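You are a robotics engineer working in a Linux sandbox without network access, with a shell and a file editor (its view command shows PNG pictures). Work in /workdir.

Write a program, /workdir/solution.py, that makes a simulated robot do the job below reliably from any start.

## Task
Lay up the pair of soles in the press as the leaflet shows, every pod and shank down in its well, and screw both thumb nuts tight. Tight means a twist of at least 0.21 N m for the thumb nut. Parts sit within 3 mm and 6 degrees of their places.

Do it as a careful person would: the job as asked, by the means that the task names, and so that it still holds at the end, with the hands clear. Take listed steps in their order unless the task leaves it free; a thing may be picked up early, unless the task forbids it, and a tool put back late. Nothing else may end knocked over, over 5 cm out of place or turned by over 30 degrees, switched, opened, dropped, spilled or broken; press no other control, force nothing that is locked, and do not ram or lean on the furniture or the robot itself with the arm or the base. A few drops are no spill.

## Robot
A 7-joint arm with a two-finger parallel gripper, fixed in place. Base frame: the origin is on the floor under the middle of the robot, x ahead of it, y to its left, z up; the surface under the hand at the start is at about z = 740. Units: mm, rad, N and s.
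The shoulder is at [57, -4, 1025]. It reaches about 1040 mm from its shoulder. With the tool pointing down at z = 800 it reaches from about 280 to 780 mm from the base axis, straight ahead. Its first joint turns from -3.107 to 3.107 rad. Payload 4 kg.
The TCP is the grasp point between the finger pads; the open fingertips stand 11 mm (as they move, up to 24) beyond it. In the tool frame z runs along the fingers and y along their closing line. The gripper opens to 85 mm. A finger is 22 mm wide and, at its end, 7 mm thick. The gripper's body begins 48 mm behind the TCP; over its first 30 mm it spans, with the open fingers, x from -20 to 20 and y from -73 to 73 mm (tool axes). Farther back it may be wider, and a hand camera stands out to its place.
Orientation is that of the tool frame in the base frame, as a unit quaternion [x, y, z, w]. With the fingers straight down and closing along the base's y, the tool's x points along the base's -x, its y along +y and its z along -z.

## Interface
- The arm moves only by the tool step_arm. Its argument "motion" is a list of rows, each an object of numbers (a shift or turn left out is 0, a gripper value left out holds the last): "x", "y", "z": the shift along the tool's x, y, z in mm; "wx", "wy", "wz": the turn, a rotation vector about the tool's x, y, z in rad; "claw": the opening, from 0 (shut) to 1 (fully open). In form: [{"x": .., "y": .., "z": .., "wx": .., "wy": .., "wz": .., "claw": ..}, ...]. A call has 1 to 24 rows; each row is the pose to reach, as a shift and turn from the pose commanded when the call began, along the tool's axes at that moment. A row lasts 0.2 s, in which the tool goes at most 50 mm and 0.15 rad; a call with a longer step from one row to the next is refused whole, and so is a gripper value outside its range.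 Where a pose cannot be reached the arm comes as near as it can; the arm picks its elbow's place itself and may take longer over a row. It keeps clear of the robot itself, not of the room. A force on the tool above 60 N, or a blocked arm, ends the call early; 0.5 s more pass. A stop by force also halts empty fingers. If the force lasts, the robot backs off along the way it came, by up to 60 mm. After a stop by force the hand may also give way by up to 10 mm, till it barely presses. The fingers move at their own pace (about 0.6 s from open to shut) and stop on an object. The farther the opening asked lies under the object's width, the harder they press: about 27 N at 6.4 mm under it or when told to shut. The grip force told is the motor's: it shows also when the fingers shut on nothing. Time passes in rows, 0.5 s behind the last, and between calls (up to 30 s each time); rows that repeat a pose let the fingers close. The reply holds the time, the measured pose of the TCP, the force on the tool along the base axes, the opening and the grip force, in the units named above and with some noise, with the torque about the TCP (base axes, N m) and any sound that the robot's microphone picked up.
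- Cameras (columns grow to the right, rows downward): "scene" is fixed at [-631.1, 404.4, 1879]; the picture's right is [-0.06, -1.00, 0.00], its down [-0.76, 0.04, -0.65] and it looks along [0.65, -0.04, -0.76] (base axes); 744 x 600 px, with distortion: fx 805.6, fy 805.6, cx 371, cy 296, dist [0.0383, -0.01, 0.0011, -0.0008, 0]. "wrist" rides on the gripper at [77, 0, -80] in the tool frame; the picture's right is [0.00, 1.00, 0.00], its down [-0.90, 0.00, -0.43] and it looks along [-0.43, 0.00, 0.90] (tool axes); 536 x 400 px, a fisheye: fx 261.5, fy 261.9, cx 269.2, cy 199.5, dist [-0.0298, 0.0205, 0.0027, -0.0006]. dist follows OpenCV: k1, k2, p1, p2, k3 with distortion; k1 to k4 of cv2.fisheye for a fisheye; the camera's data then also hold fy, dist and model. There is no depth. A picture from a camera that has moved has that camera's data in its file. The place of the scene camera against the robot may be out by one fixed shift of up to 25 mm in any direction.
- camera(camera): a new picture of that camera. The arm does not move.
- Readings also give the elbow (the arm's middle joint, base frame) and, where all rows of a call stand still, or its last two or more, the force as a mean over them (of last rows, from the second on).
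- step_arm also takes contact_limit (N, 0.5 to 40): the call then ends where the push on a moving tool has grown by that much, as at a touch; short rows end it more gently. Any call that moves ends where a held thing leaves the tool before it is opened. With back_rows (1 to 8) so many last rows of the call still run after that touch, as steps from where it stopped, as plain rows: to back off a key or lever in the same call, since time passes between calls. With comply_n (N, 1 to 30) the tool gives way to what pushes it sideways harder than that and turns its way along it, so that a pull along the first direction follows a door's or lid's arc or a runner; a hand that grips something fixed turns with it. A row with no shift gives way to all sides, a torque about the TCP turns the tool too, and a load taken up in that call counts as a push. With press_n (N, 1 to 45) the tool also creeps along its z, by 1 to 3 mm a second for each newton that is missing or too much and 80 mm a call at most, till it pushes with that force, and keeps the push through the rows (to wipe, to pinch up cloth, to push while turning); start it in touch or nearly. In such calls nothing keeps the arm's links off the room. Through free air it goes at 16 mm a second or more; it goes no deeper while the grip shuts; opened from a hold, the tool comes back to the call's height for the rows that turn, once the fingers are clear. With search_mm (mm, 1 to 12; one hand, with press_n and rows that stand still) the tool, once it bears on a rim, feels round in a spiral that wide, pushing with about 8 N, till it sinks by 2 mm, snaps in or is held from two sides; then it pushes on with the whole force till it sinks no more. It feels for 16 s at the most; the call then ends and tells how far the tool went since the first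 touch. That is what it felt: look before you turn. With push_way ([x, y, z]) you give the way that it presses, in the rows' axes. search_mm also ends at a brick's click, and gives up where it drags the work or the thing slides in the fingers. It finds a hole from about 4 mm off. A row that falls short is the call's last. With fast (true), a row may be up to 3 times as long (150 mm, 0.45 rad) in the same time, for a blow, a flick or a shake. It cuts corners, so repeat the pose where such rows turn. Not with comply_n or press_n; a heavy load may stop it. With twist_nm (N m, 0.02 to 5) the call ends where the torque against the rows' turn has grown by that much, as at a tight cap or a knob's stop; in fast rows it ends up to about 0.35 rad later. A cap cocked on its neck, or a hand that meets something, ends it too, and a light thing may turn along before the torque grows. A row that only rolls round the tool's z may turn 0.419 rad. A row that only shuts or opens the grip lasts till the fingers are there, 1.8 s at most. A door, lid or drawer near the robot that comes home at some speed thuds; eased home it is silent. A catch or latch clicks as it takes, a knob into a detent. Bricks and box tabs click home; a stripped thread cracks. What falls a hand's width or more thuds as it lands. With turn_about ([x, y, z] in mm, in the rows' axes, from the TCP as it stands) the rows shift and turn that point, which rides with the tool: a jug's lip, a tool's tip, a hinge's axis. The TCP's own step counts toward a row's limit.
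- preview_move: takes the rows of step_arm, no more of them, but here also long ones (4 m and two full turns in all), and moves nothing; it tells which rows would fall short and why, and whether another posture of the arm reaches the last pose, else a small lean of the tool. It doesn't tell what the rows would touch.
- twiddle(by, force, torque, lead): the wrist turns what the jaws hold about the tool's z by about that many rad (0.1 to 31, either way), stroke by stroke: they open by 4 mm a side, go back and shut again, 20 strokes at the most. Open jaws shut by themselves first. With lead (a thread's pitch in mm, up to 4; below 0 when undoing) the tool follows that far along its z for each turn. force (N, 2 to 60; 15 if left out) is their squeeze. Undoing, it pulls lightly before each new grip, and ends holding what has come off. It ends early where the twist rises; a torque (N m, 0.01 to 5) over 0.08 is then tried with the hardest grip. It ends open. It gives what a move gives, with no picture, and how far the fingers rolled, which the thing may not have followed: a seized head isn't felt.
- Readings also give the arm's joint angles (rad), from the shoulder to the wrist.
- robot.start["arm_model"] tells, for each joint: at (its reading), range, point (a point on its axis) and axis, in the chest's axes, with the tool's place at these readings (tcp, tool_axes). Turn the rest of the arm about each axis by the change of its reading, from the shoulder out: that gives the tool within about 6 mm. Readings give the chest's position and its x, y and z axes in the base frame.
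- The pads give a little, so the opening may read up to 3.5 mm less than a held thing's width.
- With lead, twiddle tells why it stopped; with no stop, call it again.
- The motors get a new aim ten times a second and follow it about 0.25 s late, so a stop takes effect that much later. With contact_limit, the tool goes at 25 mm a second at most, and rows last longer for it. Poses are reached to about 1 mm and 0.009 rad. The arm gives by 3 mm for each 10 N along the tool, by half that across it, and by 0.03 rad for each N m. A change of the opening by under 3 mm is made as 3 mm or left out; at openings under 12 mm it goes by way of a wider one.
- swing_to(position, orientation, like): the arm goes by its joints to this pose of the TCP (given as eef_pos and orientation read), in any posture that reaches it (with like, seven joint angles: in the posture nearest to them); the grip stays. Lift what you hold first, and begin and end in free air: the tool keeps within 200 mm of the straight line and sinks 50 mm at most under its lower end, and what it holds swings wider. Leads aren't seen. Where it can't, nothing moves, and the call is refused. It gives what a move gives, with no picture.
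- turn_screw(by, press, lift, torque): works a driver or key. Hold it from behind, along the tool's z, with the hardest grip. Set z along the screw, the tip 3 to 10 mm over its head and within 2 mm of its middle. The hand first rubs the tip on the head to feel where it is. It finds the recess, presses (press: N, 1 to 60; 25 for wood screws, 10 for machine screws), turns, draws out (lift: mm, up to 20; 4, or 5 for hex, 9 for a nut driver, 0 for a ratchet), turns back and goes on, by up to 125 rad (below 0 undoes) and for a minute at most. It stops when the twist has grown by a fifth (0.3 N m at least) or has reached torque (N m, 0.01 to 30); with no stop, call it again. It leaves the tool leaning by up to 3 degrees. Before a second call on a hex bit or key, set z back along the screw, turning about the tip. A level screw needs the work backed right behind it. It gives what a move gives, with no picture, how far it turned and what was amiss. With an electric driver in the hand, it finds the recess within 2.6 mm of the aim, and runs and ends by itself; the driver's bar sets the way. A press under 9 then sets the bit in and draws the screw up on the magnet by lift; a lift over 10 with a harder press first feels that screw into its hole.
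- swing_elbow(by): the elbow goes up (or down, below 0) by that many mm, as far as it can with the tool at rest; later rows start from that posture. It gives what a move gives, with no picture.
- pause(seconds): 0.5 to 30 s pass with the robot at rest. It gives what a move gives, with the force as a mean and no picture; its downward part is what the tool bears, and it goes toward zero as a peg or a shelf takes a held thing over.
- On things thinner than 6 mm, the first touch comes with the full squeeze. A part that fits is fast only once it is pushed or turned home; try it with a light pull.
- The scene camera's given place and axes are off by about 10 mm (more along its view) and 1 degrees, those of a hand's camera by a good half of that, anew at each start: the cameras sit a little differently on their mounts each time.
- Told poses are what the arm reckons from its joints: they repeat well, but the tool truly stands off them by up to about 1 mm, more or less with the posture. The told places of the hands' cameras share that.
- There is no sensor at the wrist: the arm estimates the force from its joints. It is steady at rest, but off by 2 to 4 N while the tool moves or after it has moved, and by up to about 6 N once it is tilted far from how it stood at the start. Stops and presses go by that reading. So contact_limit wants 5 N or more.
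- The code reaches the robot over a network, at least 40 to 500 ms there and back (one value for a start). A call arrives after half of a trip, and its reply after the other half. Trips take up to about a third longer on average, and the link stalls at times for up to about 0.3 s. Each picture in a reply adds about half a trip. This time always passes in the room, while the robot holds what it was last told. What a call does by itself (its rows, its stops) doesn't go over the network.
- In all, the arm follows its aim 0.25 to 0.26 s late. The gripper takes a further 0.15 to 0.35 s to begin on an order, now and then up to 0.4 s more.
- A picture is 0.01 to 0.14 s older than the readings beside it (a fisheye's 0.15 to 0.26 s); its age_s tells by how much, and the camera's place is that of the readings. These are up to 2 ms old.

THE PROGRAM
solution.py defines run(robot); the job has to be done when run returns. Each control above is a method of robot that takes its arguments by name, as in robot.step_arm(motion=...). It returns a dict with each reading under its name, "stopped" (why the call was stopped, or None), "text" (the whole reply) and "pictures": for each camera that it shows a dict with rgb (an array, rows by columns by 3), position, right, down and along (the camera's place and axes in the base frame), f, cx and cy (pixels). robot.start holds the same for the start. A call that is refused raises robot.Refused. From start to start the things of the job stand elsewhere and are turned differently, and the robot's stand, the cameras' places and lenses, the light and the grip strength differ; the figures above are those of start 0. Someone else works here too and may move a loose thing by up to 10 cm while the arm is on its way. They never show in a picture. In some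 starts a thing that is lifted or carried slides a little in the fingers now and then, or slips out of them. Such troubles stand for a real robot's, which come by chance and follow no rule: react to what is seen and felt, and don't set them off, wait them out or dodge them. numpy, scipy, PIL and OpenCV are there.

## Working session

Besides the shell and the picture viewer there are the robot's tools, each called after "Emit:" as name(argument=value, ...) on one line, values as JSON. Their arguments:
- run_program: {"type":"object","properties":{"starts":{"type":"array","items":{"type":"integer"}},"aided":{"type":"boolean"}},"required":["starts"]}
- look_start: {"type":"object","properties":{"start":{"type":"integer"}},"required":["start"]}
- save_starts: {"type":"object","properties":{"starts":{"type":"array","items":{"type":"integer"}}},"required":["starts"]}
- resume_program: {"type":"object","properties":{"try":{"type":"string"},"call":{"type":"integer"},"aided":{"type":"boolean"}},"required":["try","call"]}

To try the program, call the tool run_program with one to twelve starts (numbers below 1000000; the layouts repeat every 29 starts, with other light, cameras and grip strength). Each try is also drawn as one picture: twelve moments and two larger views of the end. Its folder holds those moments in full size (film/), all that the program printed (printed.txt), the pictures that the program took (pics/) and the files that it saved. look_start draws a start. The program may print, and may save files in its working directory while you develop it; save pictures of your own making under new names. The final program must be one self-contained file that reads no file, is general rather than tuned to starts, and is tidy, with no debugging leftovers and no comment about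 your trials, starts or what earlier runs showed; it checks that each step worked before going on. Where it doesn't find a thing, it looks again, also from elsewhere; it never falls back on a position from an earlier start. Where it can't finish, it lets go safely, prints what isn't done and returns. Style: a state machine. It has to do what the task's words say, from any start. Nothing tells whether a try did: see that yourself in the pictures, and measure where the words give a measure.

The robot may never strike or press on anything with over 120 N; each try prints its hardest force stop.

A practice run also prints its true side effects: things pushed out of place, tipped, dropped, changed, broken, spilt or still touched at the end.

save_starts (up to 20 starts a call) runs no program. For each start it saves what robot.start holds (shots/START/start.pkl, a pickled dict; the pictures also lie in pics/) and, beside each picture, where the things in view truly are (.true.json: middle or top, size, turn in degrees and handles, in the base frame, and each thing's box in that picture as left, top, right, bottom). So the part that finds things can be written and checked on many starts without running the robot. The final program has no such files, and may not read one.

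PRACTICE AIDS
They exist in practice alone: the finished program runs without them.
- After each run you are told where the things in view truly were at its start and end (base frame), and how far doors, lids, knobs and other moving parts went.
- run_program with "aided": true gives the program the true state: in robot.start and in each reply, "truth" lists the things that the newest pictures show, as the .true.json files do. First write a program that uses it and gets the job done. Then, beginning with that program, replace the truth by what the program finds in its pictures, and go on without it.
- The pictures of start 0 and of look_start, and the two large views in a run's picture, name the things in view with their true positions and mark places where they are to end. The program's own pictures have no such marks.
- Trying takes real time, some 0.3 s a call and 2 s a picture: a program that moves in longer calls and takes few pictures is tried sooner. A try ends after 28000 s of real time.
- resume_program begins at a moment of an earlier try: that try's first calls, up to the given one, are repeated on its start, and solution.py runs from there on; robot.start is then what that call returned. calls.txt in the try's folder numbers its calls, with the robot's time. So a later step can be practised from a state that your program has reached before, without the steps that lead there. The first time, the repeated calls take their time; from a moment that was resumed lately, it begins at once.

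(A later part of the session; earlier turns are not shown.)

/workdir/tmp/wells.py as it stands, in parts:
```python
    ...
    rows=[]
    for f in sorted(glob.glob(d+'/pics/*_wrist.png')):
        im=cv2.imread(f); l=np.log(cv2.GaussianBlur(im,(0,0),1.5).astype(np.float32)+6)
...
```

View /workdir/tmp/wells.png

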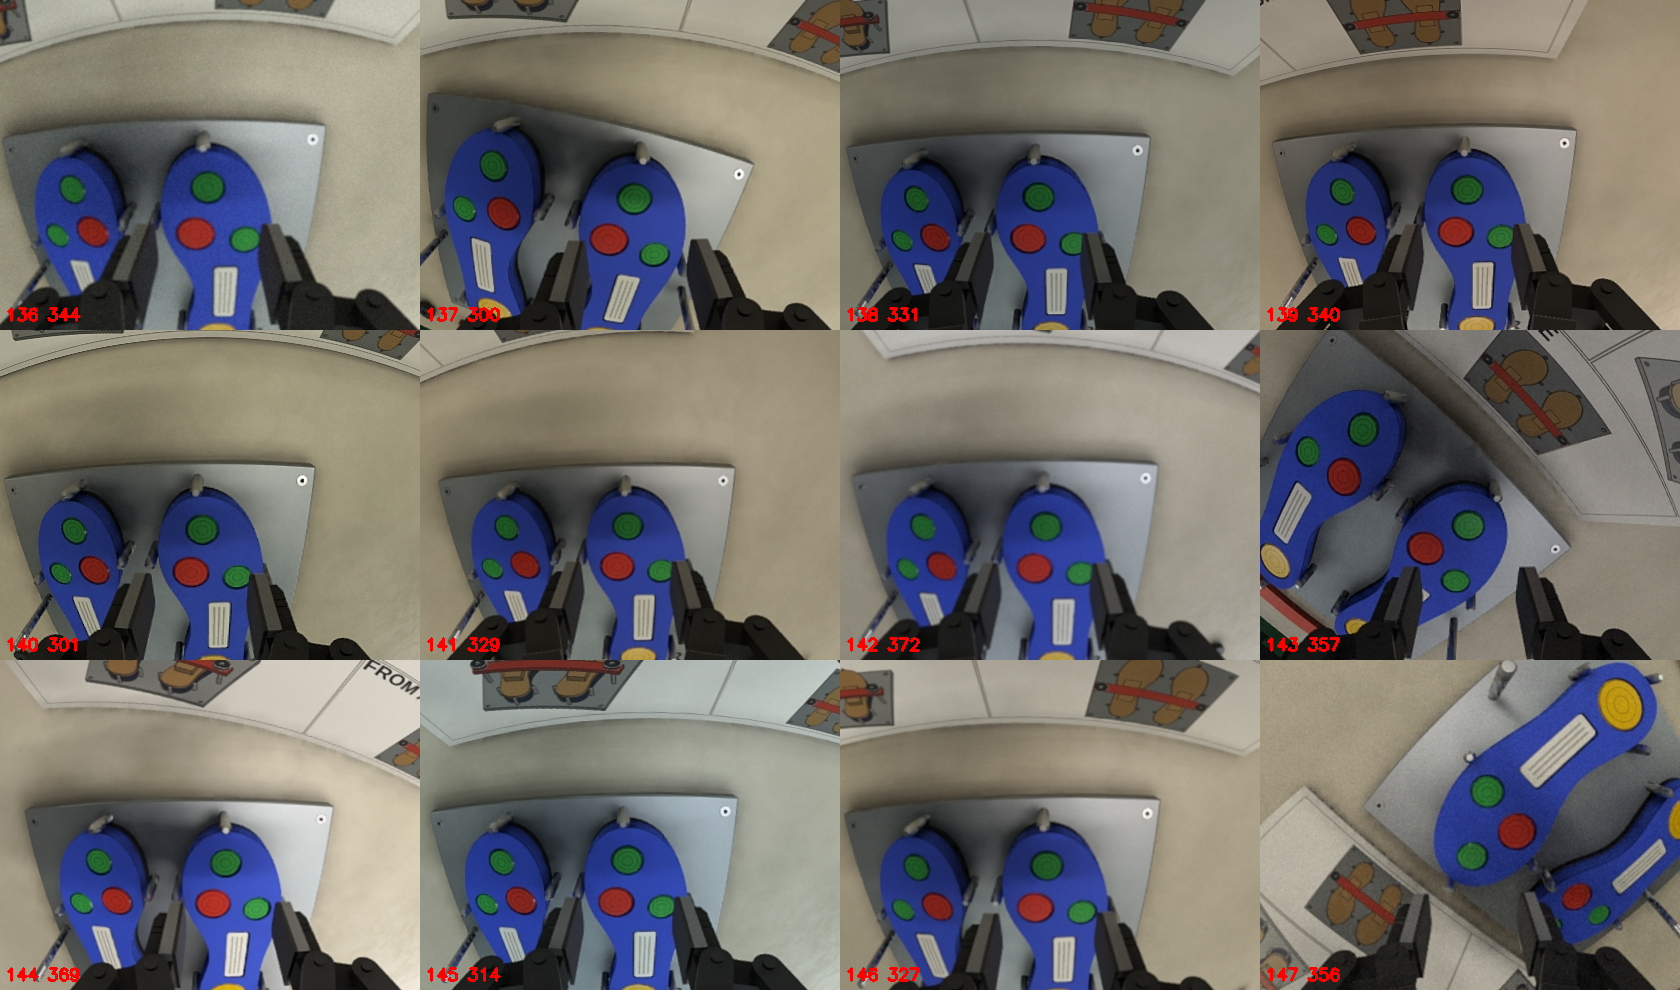

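Emit:
run_program(starts=[148,149,150,151,152,153,154,155,156,157,158,159])

```text
start 148: the program ran to its end; ended at 1238 s after 410 calls; force stops 0; side effects: none; picture: runs/043_start148/film.png
truly, at the start (base frame, mm): left outsole middle [545.0, 213.0, 744.0], turned -89.0 degrees; left midsole middle [695.0, -312.0, 748.0], turned 91.0 degrees; left press board middle [604.0, 421.0, 752.0], turned -90.0 degrees; yellow heel pod middle [420.0, 320.0, 745.0], turned 5.0 degrees; red ball pod middle [480.0, 537.0, 745.0], turned -132.0 degrees; green small pod middle [437.0, 389.0, 745.0], turned 86.0 degrees; green small pod middle [386.0, 224.0, 745.0], turned -160.0 degrees; white arch shank middle [580.0, 506.0, 745.0], turned 112.0 degrees; right outsole middle [610.0, -211.0, 744.0], turned -92.0 degrees; right midsole middle [665.0, 318.0, 748.0], turned -85.0 degrees; right press board middle [784.0, -490.0, 752.0], turned 149.0 degrees; yellow heel pod middle [479.0, -499.0, 745.0], turned -62.0 degrees; red ball pod middle [594.0, -395.0, 745.0], turned -64.0 degrees; green small pod middle [471.0, -245.0, 745.0], turned 92.0 degrees; green small pod middle [444.0, -145.0, 745.0], turned -116.0 degrees; white arch shank middle [648.0, -457.0, 745.0], turned -36.0 degrees
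truly, at the end (base frame, mm): left outsole middle [604.0, 50.0, 756.0], turned -90.0 degrees; left midsole middle [603.0, 49.0, 768.0], turned -90.0 degrees; left press board middle [604.0, 50.0, 789.0], turned -90.0 degrees; right outsole middle [604.0, -60.0, 756.0], turned -90.0 degrees; right midsole middle [603.0, -61.0, 768.0], turned -90.0 degrees; right press board middle [603.0, -60.0, 789.0], turned -90.0 degrees; red clamp bar middle [597.0, -6.0, 807.0], turned -90.0 degrees; thumb nut middle [596.0, 114.0, 819.0], turned 29.0 degrees; thumb nut middle [596.0, -124.0, 819.0], turned -102.0 degrees; leaflet middle [872.0, 17.0, 873.0], turned -101.0 degrees
Done: the soles are laid up and both nuts are tight.

start 149: the program ran to its end; ended at 1170 s after 394 calls; force stops 0; side effects: none; picture: runs/043_start149/film.png
truly, at the start (base frame, mm): left outsole middle [498.0, 346.0, 744.0], turned -87.0 degrees; left midsole middle [616.0, -203.0, 748.0], turned -74.0 degrees; left press board middle [598.0, 634.0, 752.0], turned 68.0 degrees; yellow heel pod middle [383.0, 656.0, 745.0], turned -171.0 degrees; red ball pod middle [429.0, 590.0, 745.0], turned 19.0 degrees; green small pod middle [321.0, 145.0, 745.0], turned -93.0 degrees; green small pod middle [345.0, 349.0, 745.0], turned -87.0 degrees; white arch shank middle [367.0, 494.0, 745.0], turned -3.0 degrees; right outsole middle [556.0, -69.0, 744.0], turned -89.0 degrees; right midsole middle [504.0, 482.0, 748.0], turned -96.0 degrees; right press board middle [516.0, -397.0, 752.0], turned 136.0 degrees; yellow heel pod middle [342.0, -108.0, 745.0], turned -79.0 degrees; red ball pod middle [349.0, -314.0, 745.0], turned 73.0 degrees; green small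 pod middle [416.0, 36.0, 745.0], turned -73.0 degrees; green small pod middle [409.0, -253.0, 745.0], turned -89.0 degrees; white arch shank middle [392.0, -181.0, 745.0], turned -63.0 degrees
truly, at the end (base frame, mm): left outsole middle [554.0, 201.0, 756.0], turned -90.0 degrees; left midsole middle [553.0, 201.0, 768.0], turned -90.0 degrees; left press board middle [553.0, 200.0, 789.0], turned -90.0 degrees; right outsole middle [553.0, 90.0, 756.0], turned -90.0 degrees; right midsole middle [553.0, 90.0, 768.0], turned -90.0 degrees; right press board middle [553.0, 90.0, 789.0], turned -89.0 degrees; red clamp bar middle [545.0, 145.0, 807.0], turned -90.0 degrees; thumb nut middle [546.0, 26.0, 819.0], turned -173.0 degrees; thumb nut middle [546.0, 264.0, 819.0], turned -25.0 degrees; leaflet middle [830.0, 118.0, 873.0], turned -92.0 degrees
Setback with the thumb nut (right): stopped in row 16: the held thing left the tool; the commanded pose is now the measured one.
Done: the soles are laid up and both nuts are tight.

start 150: the program ran to its end; ended at 1325 s after 432 calls; force stops 0; side effects: none; picture: runs/043_start150/film.png
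truly, at the start (base frame, mm): left outsole middle [546.0, 363.0, 744.0], turned -90.0 degrees; left midsole middle [556.0, -179.0, 748.0], turned -90.0 degrees; left press board middle [641.0, 642.0, 752.0], turned -1.0 degrees; yellow heel pod middle [373.0, 326.0, 745.0], turned 96.0 degrees; red ball pod middle [490.0, 536.0, 745.0], turned 0.0 degrees; green small pod middle [321.0, 519.0, 745.0], turned -79.0 degrees; green small pod middle [389.0, 691.0, 745.0], turned -137.0 degrees; white arch shank middle [443.0, 595.0, 745.0], turned -21.0 degrees; right outsole middle [562.0, -64.0, 744.0], turned -88.0 degrees; right midsole middle [587.0, 462.0, 748.0], turned -89.0 degrees; right press board middle [680.0, -286.0, 752.0], turned -84.0 degrees; yellow heel pod middle [363.0, -275.0, 745.0], turned 35.0 degrees; red ball pod middle [505.0, -365.0, 745.0], turned -132.0 degrees; green small pod middle [398.0, -111.0, 745.0], turned -151.0 degrees; green small pod middle [388.0, -389.0, 745.0], turned 138.0 degrees; white arch shank middle [364.0, -158.0, 745.0], turned 79.0 degrees
truly, at the end (base frame, mm): left outsole middle [554.0, 200.0, 756.0], turned -90.0 degrees; left midsole middle [554.0, 200.0, 768.0], turned -90.0 degrees; left press board middle [554.0, 200.0, 789.0], turned -90.0 degrees; right outsole middle [554.0, 91.0, 756.0], turned -90.0 degrees; right midsole middle [553.0, 90.0, 768.0], turned -90.0 degrees; right press board middle [554.0, 90.0, 789.0], turned -90.0 degrees; red clamp bar middle [546.0, 146.0, 807.0], turned -90.0 degrees; thumb nut middle [546.0, 264.0, 819.0], turned -109.0 degrees; thumb nut middle [546.0, 26.0, 819.0], turned 75.0 degrees; leaflet middle [868.0, 131.0, 873.0], turned -93.0 degrees
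Setback with the red ball pod (right): stopped in row 21: the held thing left the tool; the commanded pose is now the measured one.
Setback with the red ball pod (right): stopped in row 18: the held thing left the tool; the commanded pose is now the measured one.
Done: the soles are laid up and both nuts are tight.

start 151: the program ran to its end; ended at 1115 s after 386 calls; force stops 0; side effects: none; picture: runs/043_start151/film.png
truly, at the start (base frame, mm): left outsole middle [606.0, 263.0, 744.0], turned -109.0 degrees; left midsole middle [510.0, -274.0, 748.0], turned -91.0 degrees; left press board middle [485.0, 562.0, 752.0], turned 60.0 degrees; yellow heel pod middle [400.0, 261.0, 745.0], turned -155.0 degrees; red ball pod middle [354.0, 329.0, 745.0], turned 58.0 degrees; green small pod middle [273.0, 264.0, 745.0], turned -57.0 degrees; green small pod middle [292.0, 412.0, 745.0], turned -173.0 degrees; white arch shank middle [318.0, 565.0, 745.0], turned -153.0 degrees; right outsole middle [489.0, -157.0, 744.0], turned -93.0 degrees; right midsole middle [428.0, 412.0, 748.0], turned 88.0 degrees; right press board middle [412.0, -438.0, 752.0], turned 179.0 degrees; yellow heel pod middle [312.0, -518.0, 745.0], turned 164.0 degrees; red ball pod middle [619.0, -388.0, 745.0], turned -47.0 degrees; green small pod middle [519.0, -360.0, 745.0], turned 44.0 degrees; green small pod middle [304.0, -405.0, 745.0], turned -165.0 degrees; white arch shank middle [303.0, -265.0, 745.0], turned -171.0 degrees
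truly, at the end (base frame, mm): left outsole middle [504.0, 101.0, 756.0], turned -90.0 degrees; left midsole middle [503.0, 100.0, 768.0], turned -90.0 degrees; left press board middle [504.0, 100.0, 789.0], turned -90.0 degrees; right outsole middle [504.0, -9.0, 756.0], turned -90.0 degrees; right midsole middle [504.0, -9.0, 768.0], turned -90.0 degrees; right press board middle [504.0, -10.0, 789.0], turned -90.0 degrees; red clamp bar middle [496.0, 45.0, 807.0], turned -90.0 degrees; thumb nut middle [496.0, 164.0, 819.0], turned -75.0 degrees; thumb nut middle [496.0, -74.0, 819.0], turned -92.0 degrees; leaflet middle [776.0, -58.0, 873.0], turned -94.0 degrees
Setback with the midsole (left): the part is not under the hand.
Done: the soles are laid up and both nuts are tight.

start 152: the program ran to its end; ended at 1125 s after 405 calls; force stops 0; side effects: none; picture: runs/043_start152/film.png
truly, at the start (base frame, mm): left outsole middle [610.0, 301.0, 744.0], turned -88.0 degrees; left midsole middle [652.0, -211.0, 748.0], turned -90.0 degrees; left press board middle [669.0, 580.0, 752.0], turned 133.0 degrees; yellow heel pod middle [502.0, 500.0, 745.0], turned -72.0 degrees; red ball pod middle [422.0, 600.0, 745.0], turned 84.0 degrees; green small pod middle [417.0, 440.0, 745.0], turned 135.0 degrees; green small pod middle [395.0, 533.0, 745.0], turned 33.0 degrees; white arch shank middle [464.0, 410.0, 745.0], turned 175.0 degrees; right outsole middle [643.0, -115.0, 744.0], turned -89.0 degrees; right midsole middle [615.0, 410.0, 748.0], turned -87.0 degrees; right press board middle [569.0, -323.0, 752.0], turned -89.0 degrees; yellow heel pod middle [468.0, -151.0, 745.0], turned -18.0 degrees; red ball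 pod middle [406.0, -220.0, 745.0], turned -12.0 degrees; green small pod middle [492.0, -205.0, 745.0], turned 60.0 degrees; green small pod middle [420.0, -87.0, 745.0], turned 178.0 degrees; white arch shank middle [653.0, -422.0, 745.0], turned -39.0 degrees
truly, at the end (base frame, mm): left outsole middle [605.0, 151.0, 756.0], turned -90.0 degrees; left midsole middle [605.0, 151.0, 768.0], turned -90.0 degrees; left press board middle [605.0, 151.0, 789.0], turned -90.0 degrees; right outsole middle [605.0, 41.0, 756.0], turned -90.0 degrees; right midsole middle [605.0, 41.0, 768.0], turned -90.0 degrees; right press board middle [605.0, 40.0, 789.0], turned -90.0 degrees; red clamp bar middle [596.0, 96.0, 807.0], turned 90.0 degrees; thumb nut middle [596.0, -24.0, 819.0], turned 154.0 degrees; thumb nut middle [596.0, 214.0, 819.0], turned 19.0 degrees; leaflet middle [912.0, 110.0, 873.0], turned -86.0 degrees
Setback with the outsole (left): the part is not under the hand.
Done: the soles are laid up and both nuts are tight.

start 153: the program ran to its end; ended at 1179 s after 401 calls; force stops 0; side effects: none; picture: runs/043_start153/film.png
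truly, at the start (base frame, mm): left outsole middle [288.0, 563.0, 744.0], turned -43.0 degrees; left midsole middle [675.0, 202.0, 748.0], turned -44.0 degrees; left press board middle [54.0, 708.0, 752.0], turned 92.0 degrees; yellow heel pod middle [85.0, 539.0, 745.0], turned -54.0 degrees; red ball pod middle [149.0, 419.0, 745.0], turned 173.0 degrees; green small pod middle [100.0, 439.0, 745.0], turned -38.0 degrees; green small pod middle [187.0, 455.0, 745.0], turned 162.0 degrees; white arch shank middle [-15.0, 570.0, 745.0], turned -140.0 degrees; right outsole middle [540.0, 251.0, 744.0], turned -58.0 degrees; right midsole middle [324.0, 829.0, 748.0], turned -108.0 degrees; right press board middle [742.0, 117.0, 752.0], turned -46.0 degrees; yellow heel pod middle [546.0, 71.0, 745.0], turned -150.0 degrees; red ball pod middle [844.0, 30.0, 745.0], turned 120.0 degrees; green small pod middle [710.0, -27.0, 745.0], turned -48.0 degrees; green small pod middle [416.0, 121.0, 745.0], turned 103.0 degrees; white arch shank middle [761.0, 18.0, 745.0], turned 91.0 degrees
truly, at the end (base frame, mm): left outsole middle [392.0, 463.0, 756.0], turned -45.0 degrees; left midsole middle [391.0, 462.0, 768.0], turned -45.0 degrees; left press board middle [391.0, 463.0, 789.0], turned -45.0 degrees; right outsole middle [469.0, 385.0, 756.0], turned -45.0 degrees; right midsole middle [469.0, 384.0, 768.0], turned -45.0 degrees; right press board middle [469.0, 384.0, 789.0], turned -45.0 degrees; red clamp bar middle [424.0, 418.0, 807.0], turned -45.0 degrees; thumb nut middle [341.0, 502.0, 819.0], turned 97.0 degrees; thumb nut middle [509.0, 334.0, 819.0], turned -53.0 degrees; leaflet middle [696.0, 505.0, 873.0], turned -44.0 degrees
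Done: the soles are laid up and both nuts are tight.

start 154: the program ran to its end; ended at 1318 s after 441 calls; force stops 0; side effects: none; picture: runs/043_start154/film.png
truly, at the start (base frame, mm): left outsole middle [388.0, 615.0, 744.0], turned 139.0 degrees; left midsole middle [720.0, 217.0, 748.0], turned -43.0 degrees; left press board middle [154.0, 790.0, 752.0], turned -161.0 degrees; yellow heel pod middle [168.0, 564.0, 745.0], turned -78.0 degrees; red ball pod middle [277.0, 506.0, 745.0], turned 19.0 degrees; green small pod middle [102.0, 639.0, 745.0], turned -92.0 degrees; green small pod middle [211.0, 462.0, 745.0], turned -82.0 degrees; white arch shank middle [82.0, 543.0, 745.0], turned 62.0 degrees; right outsole middle [655.0, 294.0, 744.0], turned -43.0 degrees; right midsole middle [306.0, 687.0, 748.0], turned -40.0 degrees; right press board middle [957.0, 209.0, 752.0], turned 103.0 degrees; yellow heel pod middle [508.0, 94.0, 745.0], turned -158.0 degrees; red ball pod middle [770.0, -29.0, 745.0], turned -47.0 degrees; green small pod middle [479.0, 250.0, 745.0], turned 43.0 degrees; green small pod middle [658.0, 47.0, 745.0], turned -79.0 degrees; white arch shank middle [730.0, 33.0, 745.0], turned -113.0 degrees
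truly, at the end (base frame, mm): left outsole middle [463.0, 463.0, 756.0], turned -45.0 degrees; left midsole middle [463.0, 463.0, 768.0], turned -45.0 degrees; left press board middle [463.0, 463.0, 789.0], turned -45.0 degrees; right outsole middle [541.0, 385.0, 756.0], turned -45.0 degrees; right midsole middle [541.0, 385.0, 768.0], turned -45.0 degrees; right press board middle [541.0, 385.0, 789.0], turned -44.0 degrees; red clamp bar middle [496.0, 419.0, 807.0], turned -45.0 degrees; thumb nut middle [411.0, 502.0, 819.0], turned -166.0 degrees; thumb nut middle [580.0, 334.0, 819.0], turned -77.0 degrees; leaflet middle [772.0, 580.0, 873.0], turned -39.0 degrees
Done: the soles are laid up and both nuts are tight.

start 155: the program ran to its end; ended at 1069 s after 377 calls; force stops 0; side effects: none; picture: runs/043_start155/film.png
truly, at the start (base frame, mm): left outsole middle [560.0, 251.0, 744.0], turned -88.0 degrees; left midsole middle [576.0, -276.0, 748.0], turned -92.0 degrees; left press board middle [380.0, 548.0, 752.0], turned 167.0 degrees; yellow heel pod middle [346.0, 264.0, 745.0], turned -61.0 degrees; red ball pod middle [508.0, 536.0, 745.0], turned -49.0 degrees; green small pod middle [346.0, 404.0, 745.0], turned 173.0 degrees; green small pod middle [343.0, 358.0, 745.0], turned 19.0 degrees; white arch shank middle [432.0, 367.0, 745.0], turned 18.0 degrees; right outsole middle [560.0, -161.0, 744.0], turned -92.0 degrees; right midsole middle [606.0, 399.0, 748.0], turned -85.0 degrees; right press board middle [637.0, -434.0, 752.0], turned 55.0 degrees; yellow heel pod middle [348.0, -178.0, 745.0], turned -12.0 degrees; red ball pod middle [406.0, -201.0, 745.0], turned -145.0 degrees; green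 small pod middle [425.0, -352.0, 745.0], turned -147.0 degrees; green small pod middle [408.0, -499.0, 745.0], turned -130.0 degrees; white arch shank middle [411.0, -298.0, 745.0], turned -103.0 degrees
truly, at the end (base frame, mm): left outsole middle [554.0, 100.0, 756.0], turned -90.0 degrees; left midsole middle [554.0, 101.0, 768.0], turned -90.0 degrees; left press board middle [555.0, 101.0, 789.0], turned -90.0 degrees; right outsole middle [553.0, -9.0, 756.0], turned -90.0 degrees; right midsole middle [553.0, -10.0, 768.0], turned -90.0 degrees; right press board middle [554.0, -10.0, 789.0], turned -90.0 degrees; red clamp bar middle [546.0, 44.0, 807.0], turned -90.0 degrees; thumb nut middle [546.0, 164.0, 819.0], turned -137.0 degrees; thumb nut middle [546.0, -74.0, 819.0], turned 115.0 degrees; leaflet middle [807.0, 48.0, 873.0], turned -83.0 degrees
Done: the soles are laid up and both nuts are tight.

start 156: the program ran to its end; ended at 1207 s after 425 calls; force stops 0; side effects: none; picture: runs/043_start156/film.png
truly, at the start (base frame, mm): left outsole middle [608.0, 345.0, 744.0], turned -95.0 degrees; left midsole middle [615.0, -237.0, 748.0], turned -91.0 degrees; left press board middle [622.0, 629.0, 752.0], turned 143.0 degrees; yellow heel pod middle [458.0, 436.0, 745.0], turned -117.0 degrees; red ball pod middle [389.0, 494.0, 745.0], turned -66.0 degrees; green small pod middle [381.0, 660.0, 745.0], turned -28.0 degrees; green small pod middle [478.0, 599.0, 745.0], turned 130.0 degrees; white arch shank middle [473.0, 540.0, 745.0], turned -88.0 degrees; right outsole middle [616.0, -95.0, 744.0], turned -116.0 degrees; right midsole middle [610.0, 464.0, 748.0], turned -89.0 degrees; right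 press board middle [668.0, -363.0, 752.0], turned -86.0 degrees; yellow heel pod middle [449.0, -53.0, 745.0], turned 64.0 degrees; red ball pod middle [500.0, -314.0, 745.0], turned -24.0 degrees; green small pod middle [375.0, -239.0, 745.0], turned 14.0 degrees; green small pod middle [378.0, 97.0, 745.0], turned 175.0 degrees; white arch shank middle [461.0, -216.0, 745.0], turned 140.0 degrees
truly, at the end (base frame, mm): left outsole middle [603.0, 200.0, 756.0], turned -90.0 degrees; left midsole middle [604.0, 201.0, 768.0], turned -90.0 degrees; left press board middle [603.0, 200.0, 789.0], turned -90.0 degrees; right outsole middle [603.0, 90.0, 756.0], turned -90.0 degrees; right midsole middle [603.0, 91.0, 768.0], turned -90.0 degrees; right press board middle [604.0, 90.0, 789.0], turned -90.0 degrees; red clamp bar middle [596.0, 145.0, 807.0], turned -90.0 degrees; thumb nut middle [596.0, 264.0, 819.0], turned -150.0 degrees; thumb nut middle [596.0, 26.0, 819.0], turned 38.0 degrees; leaflet middle [893.0, 138.0, 873.0], turned -85.0 degrees
Setback with the outsole (left): the part is not under the hand.
Setback with the press board (right): stopped in row 9: the held thing left the tool; the commanded pose is now the measured one.
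Done: the soles are laid up and both nuts are tight.

start 157: the program ran to its end; ended at 1160 s after 416 calls; force stops 0; side effects: none; picture: runs/043_start157/film.png
truly, at the start (base frame, mm): left outsole middle [610.0, 257.0, 744.0], turned -96.0 degrees; left midsole middle [706.0, -268.0, 748.0], turned -87.0 degrees; left press board middle [728.0, 535.0, 752.0], turned -3.0 degrees; yellow heel pod middle [424.0, 146.0, 745.0], turned 46.0 degrees; red ball pod middle [506.0, 491.0, 745.0], turned 84.0 degrees; green small pod middle [388.0, 265.0, 745.0], turned 57.0 degrees; green small pod middle [393.0, 212.0, 745.0], turned -15.0 degrees; white arch shank middle [396.0, 521.0, 745.0], turned 22.0 degrees; right outsole middle [650.0, -162.0, 744.0], turned -89.0 degrees; right midsole middle [610.0, 364.0, 748.0], turned -89.0 degrees; right press board middle [657.0, -457.0, 752.0], turned -166.0 degrees; yellow heel pod middle [417.0, -277.0, 745.0], turned -22.0 degrees; red ball pod middle [400.0, -469.0, 745.0], turned 8.0 degrees; green small pod middle [365.0, -298.0, 745.0], turned -161.0 degrees; green small pod middle [488.0, -154.0, 745.0], turned -3.0 degrees; white arch shank middle [412.0, -383.0, 745.0], turned 10.0 degrees
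truly, at the end (base frame, mm): left outsole middle [604.0, 100.0, 756.0], turned -90.0 degrees; left midsole middle [604.0, 101.0, 768.0], turned -90.0 degrees; left press board middle [604.0, 101.0, 789.0], turned -90.0 degrees; right outsole middle [604.0, -10.0, 756.0], turned -90.0 degrees; right midsole middle [603.0, -10.0, 768.0], turned -90.0 degrees; right press board middle [605.0, -9.0, 789.0], turned -90.0 degrees; red clamp bar middle [596.0, 44.0, 807.0], turned 90.0 degrees; thumb nut middle [596.0, 164.0, 819.0], turned -135.0 degrees; thumb nut middle [596.0, -74.0, 819.0], turned 14.0 degrees; leaflet middle [865.0, 119.0, 873.0], turned -88.0 degrees
Setback with the yellow heel pod (left): stopped in row 19: the held thing left the tool; the commanded pose is now the measured one.
Done: the soles are laid up and both nuts are tight.

start 158: the program ran to its end; ended at 1341 s after 431 calls; force stops 0; side effects: none; picture: runs/043_start158/film.png
truly, at the start (base frame, mm): left outsole middle [600.0, 362.0, 744.0], turned -89.0 degrees; left midsole middle [678.0, -166.0, 748.0], turned 90.0 degrees; left press board middle [638.0, 584.0, 752.0], turned -92.0 degrees; yellow heel pod middle [430.0, 457.0, 745.0], turned 176.0 degrees; red ball pod middle [496.0, 581.0, 745.0], turned -19.0 degrees; green small pod middle [399.0, 647.0, 745.0], turned -117.0 degrees; green small pod middle [744.0, 671.0, 745.0], turned -150.0 degrees; white arch shank middle [414.0, 571.0, 745.0], turned -124.0 degrees; right outsole middle [557.0, -61.0, 744.0], turned -96.0 degrees; right midsole middle [587.0, 474.0, 748.0], turned -90.0 degrees; right press board middle [623.0, -350.0, 752.0], turned 139.0 degrees; yellow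 heel pod middle [395.0, -58.0, 745.0], turned -57.0 degrees; red ball pod middle [401.0, -275.0, 745.0], turned -66.0 degrees; green small pod middle [463.0, -311.0, 745.0], turned -76.0 degrees; green small pod middle [507.0, -198.0, 745.0], turned 95.0 degrees; white arch shank middle [408.0, -381.0, 745.0], turned 130.0 degrees
truly, at the end (base frame, mm): left outsole middle [605.0, 199.0, 756.0], turned -90.0 degrees; left midsole middle [605.0, 200.0, 768.0], turned -90.0 degrees; left press board middle [605.0, 201.0, 789.0], turned -90.0 degrees; right outsole middle [605.0, 90.0, 756.0], turned -90.0 degrees; right midsole middle [605.0, 90.0, 768.0], turned -90.0 degrees; right press board middle [605.0, 89.0, 789.0], turned -90.0 degrees; red clamp bar middle [597.0, 146.0, 807.0], turned -90.0 degrees; thumb nut middle [596.0, 264.0, 819.0], turned 69.0 degrees; thumb nut middle [596.0, 26.0, 819.0], turned -147.0 degrees; leaflet middle [899.0, 143.0, 873.0], turned -82.0 degrees
Setback with the shank (right): the part is not under the hand.
Done: the soles are laid up and both nuts are tight.

start 159: the program ran to its end; ended at 1075 s after 384 calls; force stops 0; side effects: none; picture: runs/043_start159/film.png
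truly, at the start (base frame, mm): left outsole middle [621.0, 246.0, 744.0], turned -90.0 degrees; left midsole middle [714.0, -269.0, 748.0], turned -88.0 degrees; left press board middle [708.0, 560.0, 752.0], turned -86.0 degrees; yellow heel pod middle [481.0, 463.0, 745.0], turned 104.0 degrees; red ball pod middle [463.0, 519.0, 745.0], turned -60.0 degrees; green small pod middle [465.0, 363.0, 745.0], turned 16.0 degrees; green small pod middle [422.0, 282.0, 745.0], turned -95.0 degrees; white arch shank middle [551.0, 461.0, 745.0], turned -61.0 degrees; right outsole middle [682.0, -168.0, 744.0], turned -88.0 degrees; right midsole middle [644.0, 376.0, 748.0], turned -91.0 degrees; right press board middle [765.0, -458.0, 752.0], turned 65.0 degrees; yellow heel pod middle [493.0, -104.0, 745.0], turned 98.0 degrees; red ball pod middle [423.0, -141.0, 745.0], turned -8.0 degrees; green small pod middle [522.0, -225.0, 745.0], turned 36.0 degrees; green small pod middle [458.0, -420.0, 745.0], turned 23.0 degrees; white arch shank middle [459.0, -218.0, 745.0], turned -127.0 degrees
truly, at the end (base frame, mm): left outsole middle [654.0, 100.0, 756.0], turned -90.0 degrees; left midsole middle [655.0, 99.0, 768.0], turned -90.0 degrees; left press board middle [654.0, 100.0, 789.0], turned -90.0 degrees; right outsole middle [654.0, -10.0, 756.0], turned -90.0 degrees; right midsole middle [654.0, -11.0, 768.0], turned -90.0 degrees; right press board middle [653.0, -11.0, 789.0], turned -90.0 degrees; red clamp bar middle [645.0, 45.0, 807.0], turned -90.0 degrees; thumb nut middle [646.0, 164.0, 819.0], turned 104.0 degrees; thumb nut middle [646.0, -74.0, 819.0], turned -100.0 degrees; leaflet middle [952.0, 135.0, 873.0], turned -86.0 degrees
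Done: the soles are laid up and both nuts are tight.
```

Emit:
run_program(starts=[160,161,162,163,164])

```text
start 160: the program ran to its end; ended at 1162 s after 397 calls; force stops 0; side effects: none; picture: runs/044_start160/film.png
truly, at the start (base frame, mm): left outsole middle [235.0, 513.0, 744.0], turned -38.0 degrees; left midsole middle [623.0, 166.0, 748.0], turned -45.0 degrees; left press board middle [46.0, 738.0, 752.0], turned -134.0 degrees; yellow heel pod middle [22.0, 645.0, 745.0], turned -35.0 degrees; red ball pod middle [133.0, 387.0, 745.0], turned -151.0 degrees; green small pod middle [-52.0, 611.0, 745.0], turned 63.0 degrees; green small pod middle [-89.0, 579.0, 745.0], turned -110.0 degrees; white arch shank middle [15.0, 437.0, 745.0], turned 41.0 degrees; right outsole middle [567.0, 253.0, 744.0], turned -42.0 degrees; right midsole middle [116.0, 552.0, 748.0], turned -45.0 degrees; right press board middle [779.0, 62.0, 752.0], turned 22.0 degrees; yellow heel pod middle [402.0, 109.0, 745.0], turned 89.0 degrees; red ball pod middle [256.0, 333.0, 745.0], turned -128.0 degrees; green small pod middle [416.0, 185.0, 745.0], turned 10.0 degrees; green small pod middle [580.0, -100.0, 745.0], turned -158.0 degrees; white arch shank middle [569.0, -7.0, 745.0], turned 162.0 degrees
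truly, at the end (base frame, mm): left outsole middle [356.0, 428.0, 756.0], turned -45.0 degrees; left midsole middle [357.0, 428.0, 768.0], turned -45.0 degrees; left press board middle [357.0, 428.0, 789.0], turned -45.0 degrees; right outsole middle [434.0, 350.0, 756.0], turned -45.0 degrees; right midsole middle [435.0, 350.0, 768.0], turned -45.0 degrees; right press board middle [435.0, 350.0, 789.0], turned -45.0 degrees; red clamp bar middle [390.0, 382.0, 807.0], turned -45.0 degrees; thumb nut middle [305.0, 467.0, 819.0], turned -76.0 degrees; thumb nut middle [474.0, 299.0, 819.0], turned 162.0 degrees; leaflet middle [585.0, 599.0, 873.0], turned -55.0 degrees
Setback with the shank (left): stopped in row 15: the held thing left the tool; the commanded pose is now the measured one.
Done: the soles are laid up and both nuts are tight.

start 161: the program ran to its end; ended at 1084 s after 444 calls; force stops 0; side effects: none; picture: runs/044_start161/film.png
truly, at the start (base frame, mm): left outsole middle [610.0, 201.0, 744.0], turned -88.0 degrees; left midsole middle [605.0, -323.0, 748.0], turned -92.0 degrees; left press board middle [673.0, 469.0, 752.0], turned -61.0 degrees; yellow heel pod middle [513.0, 298.0, 745.0], turned 5.0 degrees; red ball pod middle [488.0, 532.0, 745.0], turned 49.0 degrees; green small pod middle [460.0, 410.0, 745.0], turned 171.0 degrees; green small pod middle [436.0, 347.0, 745.0], turned -142.0 degrees; white arch shank middle [426.0, 285.0, 745.0], turned -30.0 degrees; right outsole middle [605.0, -214.0, 744.0], turned -94.0 degrees; right midsole middle [771.0, 305.0, 748.0], turned 86.0 degrees; right press board middle [746.0, -483.0, 752.0], turned -123.0 degrees; yellow heel pod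 middle [450.0, -283.0, 745.0], turned 71.0 degrees; red ball pod middle [464.0, -434.0, 745.0], turned -64.0 degrees; green small pod middle [414.0, -177.0, 745.0], turned 92.0 degrees; green small pod middle [371.0, -292.0, 745.0], turned -127.0 degrees; white arch shank middle [505.0, -501.0, 745.0], turned -179.0 degrees
truly, at the end (base frame, mm): left outsole middle [605.0, 50.0, 756.0], turned -90.0 degrees; left midsole middle [605.0, 51.0, 768.0], turned -90.0 degrees; left press board middle [673.0, 469.0, 752.0], turned -61.0 degrees; yellow heel pod middle [533.0, 51.0, 772.0], turned 20.0 degrees; red ball pod middle [654.0, -43.0, 772.0], turned 37.0 degrees; green small pod middle [688.0, 44.0, 772.0], turned 125.0 degrees; green small pod middle [657.0, 119.0, 763.0], turned -164.0 degrees; white arch shank middle [593.0, 57.0, 772.0], turned -89.0 degrees; right outsole middle [605.0, -60.0, 756.0], turned -90.0 degrees; right midsole middle [605.0, -60.0, 768.0], turned -89.0 degrees; right press board middle [746.0, -483.0, 752.0], turned -123.0 degrees; yellow heel pod middle [533.0, -62.0, 772.0], turned 57.0 degrees; red ball pod middle [654.0, 35.0, 772.0], turned -48.0 degrees; green small pod middle [648.0, 70.0, 772.0], turned 148.0 degrees; green small pod middle [649.0, -78.0, 772.0], turned -49.0 degrees; white arch shank middle [594.0, -67.0, 772.0], turned -89.0 degrees
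Setback with the midsole (right): the part is not under the hand.
Setback with the green small pod (left): stopped in row 20: the held thing left the tool; the commanded pose is now the measured one.
Setback with the green small pod (right): the part is not to be seen.
Setback with the green small pod (right): the part is not to be seen.
Setback with the green small pod (right): the part is not to be seen.
Setback with the green small pod (right): the part is not under the hand.
Setback with the green small pod (right): the hand cannot get at it.
Setback with the green small pod (right): the hand cannot get at it.
Setback with the green small pod (right): the hand cannot get at it.
Setback with the green small pod (right): the hand cannot get at it.
Setback with the green small pod (right): the hand cannot get at it.
Stopped, as the hand cannot get at it. Not done: green small pod (right), press board (left), press board (right), bar, thumb nut (left), thumb nut (right), tightening the nuts.

start 162: the program ran to its end; ended at 1267 s after 391 calls; force stops 0; side effects: none; picture: runs/044_start162/film.png
truly, at the start (base frame, mm): left outsole middle [306.0, 595.0, 744.0], turned -42.0 degrees; left midsole middle [625.0, 167.0, 748.0], turned -46.0 degrees; left press board middle [85.0, 767.0, 752.0], turned 111.0 degrees; yellow heel pod middle [133.0, 432.0, 745.0], turned -142.0 degrees; red ball pod middle [163.0, 296.0, 745.0], turned -58.0 degrees; green small pod middle [5.0, 477.0, 745.0], turned -100.0 degrees; green small pod middle [183.0, 368.0, 745.0], turned -30.0 degrees; white arch shank middle [-30.0, 667.0, 745.0], turned -129.0 degrees; right outsole middle [533.0, 222.0, 744.0], turned -49.0 degrees; right midsole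 middle [140.0, 605.0, 748.0], turned -55.0 degrees; right press board middle [701.0, 91.0, 752.0], turned -46.0 degrees; yellow heel pod middle [462.0, 78.0, 745.0], turned 143.0 degrees; red ball pod middle [556.0, 30.0, 745.0], turned 57.0 degrees; green small pod middle [676.0, -52.0, 745.0], turned 98.0 degrees; green small pod middle [405.0, 106.0, 745.0], turned -73.0 degrees; white arch shank middle [870.0, 125.0, 745.0], turned -91.0 degrees
truly, at the end (base frame, mm): left outsole middle [357.0, 427.0, 756.0], turned -45.0 degrees; left midsole middle [357.0, 428.0, 768.0], turned -45.0 degrees; left press board middle [357.0, 428.0, 789.0], turned -45.0 degrees; right outsole middle [435.0, 349.0, 756.0], turned -45.0 degrees; right midsole middle [435.0, 350.0, 768.0], turned -45.0 degrees; right press board middle [434.0, 349.0, 789.0], turned -45.0 degrees; red clamp bar middle [390.0, 382.0, 807.0], turned 135.0 degrees; thumb nut middle [305.0, 467.0, 819.0], turned -54.0 degrees; thumb nut middle [474.0, 298.0, 819.0], turned -137.0 degrees; leaflet middle [572.0, 660.0, 873.0], turned -48.0 degrees
Done: the soles are laid up and both nuts are tight.

start 163: the program ran to its end; ended at 1430 s after 435 calls; force stops 0; side effects: none; picture: runs/044_start163/film.png
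truly, at the start (base frame, mm): left outsole middle [587.0, 356.0, 744.0], turned -84.0 degrees; left midsole middle [595.0, -180.0, 748.0], turned -93.0 degrees; left press board middle [560.0, 572.0, 752.0], turned -89.0 degrees; yellow heel pod middle [570.0, 716.0, 745.0], turned -139.0 degrees; red ball pod middle [328.0, 601.0, 745.0], turned -107.0 degrees; green small pod middle [492.0, 652.0, 745.0], turned -47.0 degrees; green small pod middle [429.0, 657.0, 745.0], turned 46.0 degrees; white arch shank middle [375.0, 531.0, 745.0], turned -110.0 degrees; right outsole middle [587.0, -56.0, 744.0], turned -101.0 degrees; right midsole middle [575.0, 476.0, 748.0], turned -90.0 degrees; right press board middle [560.0, -282.0, 752.0], turned -91.0 degrees; yellow heel pod middle [410.0, -314.0, 745.0], turned 142.0 degrees; red ball pod middle [587.0, -401.0, 745.0], turned 123.0 degrees; green small pod middle [416.0, 15.0, 745.0], turned -102.0 degrees; green small pod middle [436.0, -396.0, 745.0], turned 104.0 degrees; white arch shank middle [371.0, -99.0, 745.0], turned 48.0 degrees
truly, at the end (base frame, mm): left outsole middle [554.0, 201.0, 756.0], turned -90.0 degrees; left midsole middle [554.0, 201.0, 768.0], turned -90.0 degrees; left press board middle [554.0, 201.0, 789.0], turned -90.0 degrees; right outsole middle [554.0, 91.0, 756.0], turned -90.0 degrees; right midsole middle [554.0, 91.0, 768.0], turned -90.0 degrees; right press board middle [554.0, 91.0, 789.0], turned -90.0 degrees; red clamp bar middle [546.0, 145.0, 807.0], turned -90.0 degrees; thumb nut middle [546.0, 264.0, 819.0], turned 2.0 degrees; thumb nut middle [546.0, 26.0, 819.0], turned 71.0 degrees; leaflet middle [865.0, 68.0, 873.0], turned -89.0 degrees
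Setback with the press board (left): stopped in row 24: the held thing left the tool; the commanded pose is now the measured one.
Done: the soles are laid up and both nuts are tight.

start 164: the program ran to its end; ended at 1123 s after 393 calls; force stops 0; side effects: none; picture: runs/044_start164/film.png
truly, at the start (base frame, mm): left outsole middle [560.0, 257.0, 744.0], turned -89.0 degrees; left midsole middle [560.0, -274.0, 748.0], turned -91.0 degrees; left press board middle [699.0, 539.0, 752.0], turned 123.0 degrees; yellow heel pod middle [346.0, 282.0, 745.0], turned -84.0 degrees; red ball pod middle [453.0, 545.0, 745.0], turned -55.0 degrees; green small pod middle [422.0, 214.0, 745.0], turned -111.0 degrees; green small pod middle [403.0, 284.0, 745.0], turned -145.0 degrees; white arch shank middle [397.0, 439.0, 745.0], turned 0.0 degrees; right outsole middle [547.0, -165.0, 744.0], turned -97.0 degrees; right midsole middle [557.0, 384.0, 748.0], turned -88.0 degrees; right press board middle [510.0, -453.0, 752.0], turned 47.0 degrees; yellow heel pod middle [339.0, -184.0, 745.0], turned -83.0 degrees; red ball pod middle [350.0, -273.0, 745.0], turned -165.0 degrees; green small pod middle [336.0, -377.0, 745.0], turned 140.0 degrees; green small pod middle [416.0, -279.0, 745.0], turned 127.0 degrees; white arch shank middle [404.0, -193.0, 745.0], turned -6.0 degrees
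truly, at the end (base frame, mm): left outsole middle [554.0, 100.0, 756.0], turned -90.0 degrees; left midsole middle [555.0, 100.0, 768.0], turned -90.0 degrees; left press board middle [555.0, 99.0, 789.0], turned -90.0 degrees; right outsole middle [555.0, -10.0, 756.0], turned -90.0 degrees; right midsole middle [555.0, -11.0, 768.0], turned -90.0 degrees; right press board middle [555.0, -11.0, 789.0], turned -90.0 degrees; red clamp bar middle [547.0, 44.0, 807.0], turned -90.0 degrees; thumb nut middle [546.0, 164.0, 819.0], turned -130.0 degrees; thumb nut middle [546.0, -74.0, 819.0], turned -109.0 degrees; leaflet middle [819.0, -34.0, 873.0], turned -83.0 degrees
Setback with the midsole (right): stopped in row 9: the held thing left the tool; the commanded pose is now the measured one.
Done: the soles are laid up and both nuts are tight.
```

View /workdir/runs/044_start161/film.png

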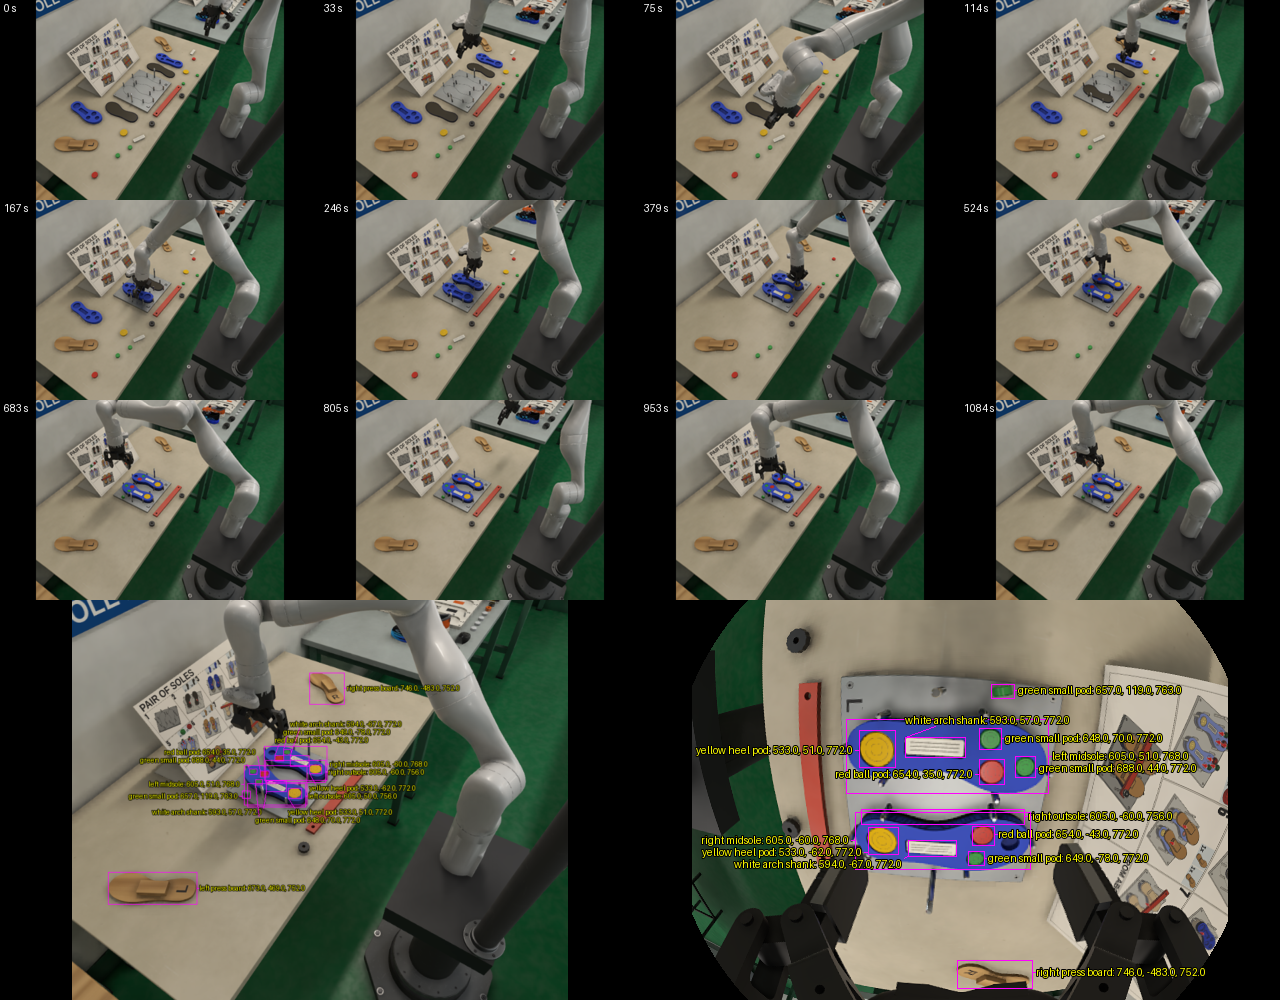

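```bash
cd /workdir && cat tmp/t_w.py && ls runs/044_start161/pics/*_wrist.png | tail -90 | sed 's/.*\///;s/_wrist.png//' | tr '\n' ' '; sed -n 255,445p runs/044_start161/calls.txt | awk '{printf "%s:%s ", $1, substr($4,1,3)}'
```

```text
exec(open('/workdir/tmp/lib.py').read())
ims=[]
for a in sys.argv[1:]:
    d,ns=a.split(':')
    ims+=[draw(pic(glob.glob('runs/'+d)[0],int(n)),[],1,mask=False) for n in ns.split(',')]
save(ims,min(3,len(ims)))
242 244 247 250 259 261 263 267 270 278 281 283 286 289 298 300 302 305 311 313 316 319 321 323 325 327 329 331 334 336 338 340 342 344 346 348 352 355 363 367 370 373 375 377 379 382 384 386 388 390 392 394 396 398 401 405 407 410 413 415 417 419 421 423 425 427 429 431 434 436 438 442 444 447 451 455 457 460 464 467 470 474 476 479 484 486 489 493 495 498 255:cam 256:ste 257:ste 258:cam 259:ste 260:ste 261:ste 262:ste 263:cam 264:ste 265:cam 266:ste 267:ste 268:cam 269:ste 270:cam 271:ste 272:cam 273:ste 274:cam 275:ste 276:cam 277:ste 278:cam 279:ste 280:cam 281:ste 282:cam 283:ste 284:cam 285:ste 286:cam 287:ste 288:cam 289:ste 290:cam 291:ste 292:cam 293:ste 294:cam 295:ste 296:cam 297:ste 298:cam 299:ste 300:ste 301:cam 302:ste 303:ste 304:cam 305:ste 306:ste 307:ste 308:ste 309:ste 310:ste 311:ste 312:cam 313:ste 314:ste 315:ste 316:cam 317:ste 318:cam 319:ste 320:ste 321:cam 322:ste 323:cam 324:ste 325:cam 326:ste 327:cam 328:ste 329:cam 330:ste 331:cam 332:ste 333:cam 334:ste 335:cam 336:ste 337:cam 338:ste 339:cam 340:ste 341:cam 342:ste 343:cam 344:ste 345:cam 346:ste 347:cam 348:ste 349:ste 350:ste 351:cam 352:ste 353:cam 354:ste 355:ste 356:cam 357:ste 358:cam 359:ste 360:cam 361:ste 362:cam 363:ste 364:cam 365:ste 366:cam 367:ste 368:cam 369:ste 370:cam 371:ste 372:cam 373:ste 374:cam 375:ste 376:cam 377:ste 378:cam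 379:ste 380:cam 381:ste 382:cam 383:ste 384:ste 385:ste 386:cam 387:ste 388:cam 389:ste 390:ste 391:cam 392:ste 393:ste 394:cam 395:ste 396:ste 397:ste 398:cam 399:ste 400:cam 401:ste 402:ste 403:cam 404:ste 405:ste 406:ste 407:cam 408:ste 409:cam 410:ste 411:ste 412:cam 413:ste 414:ste 415:ste 416:cam 417:ste 418:cam 419:ste 420:ste 421:cam 422:ste 423:ste 424:ste 425:cam 426:ste 427:cam 428:ste 429:ste 430:cam 431:ste 432:ste 433:ste 434:cam 435:ste 436:cam 437:ste 438:ste 439:cam 440:ste 441:ste 
```

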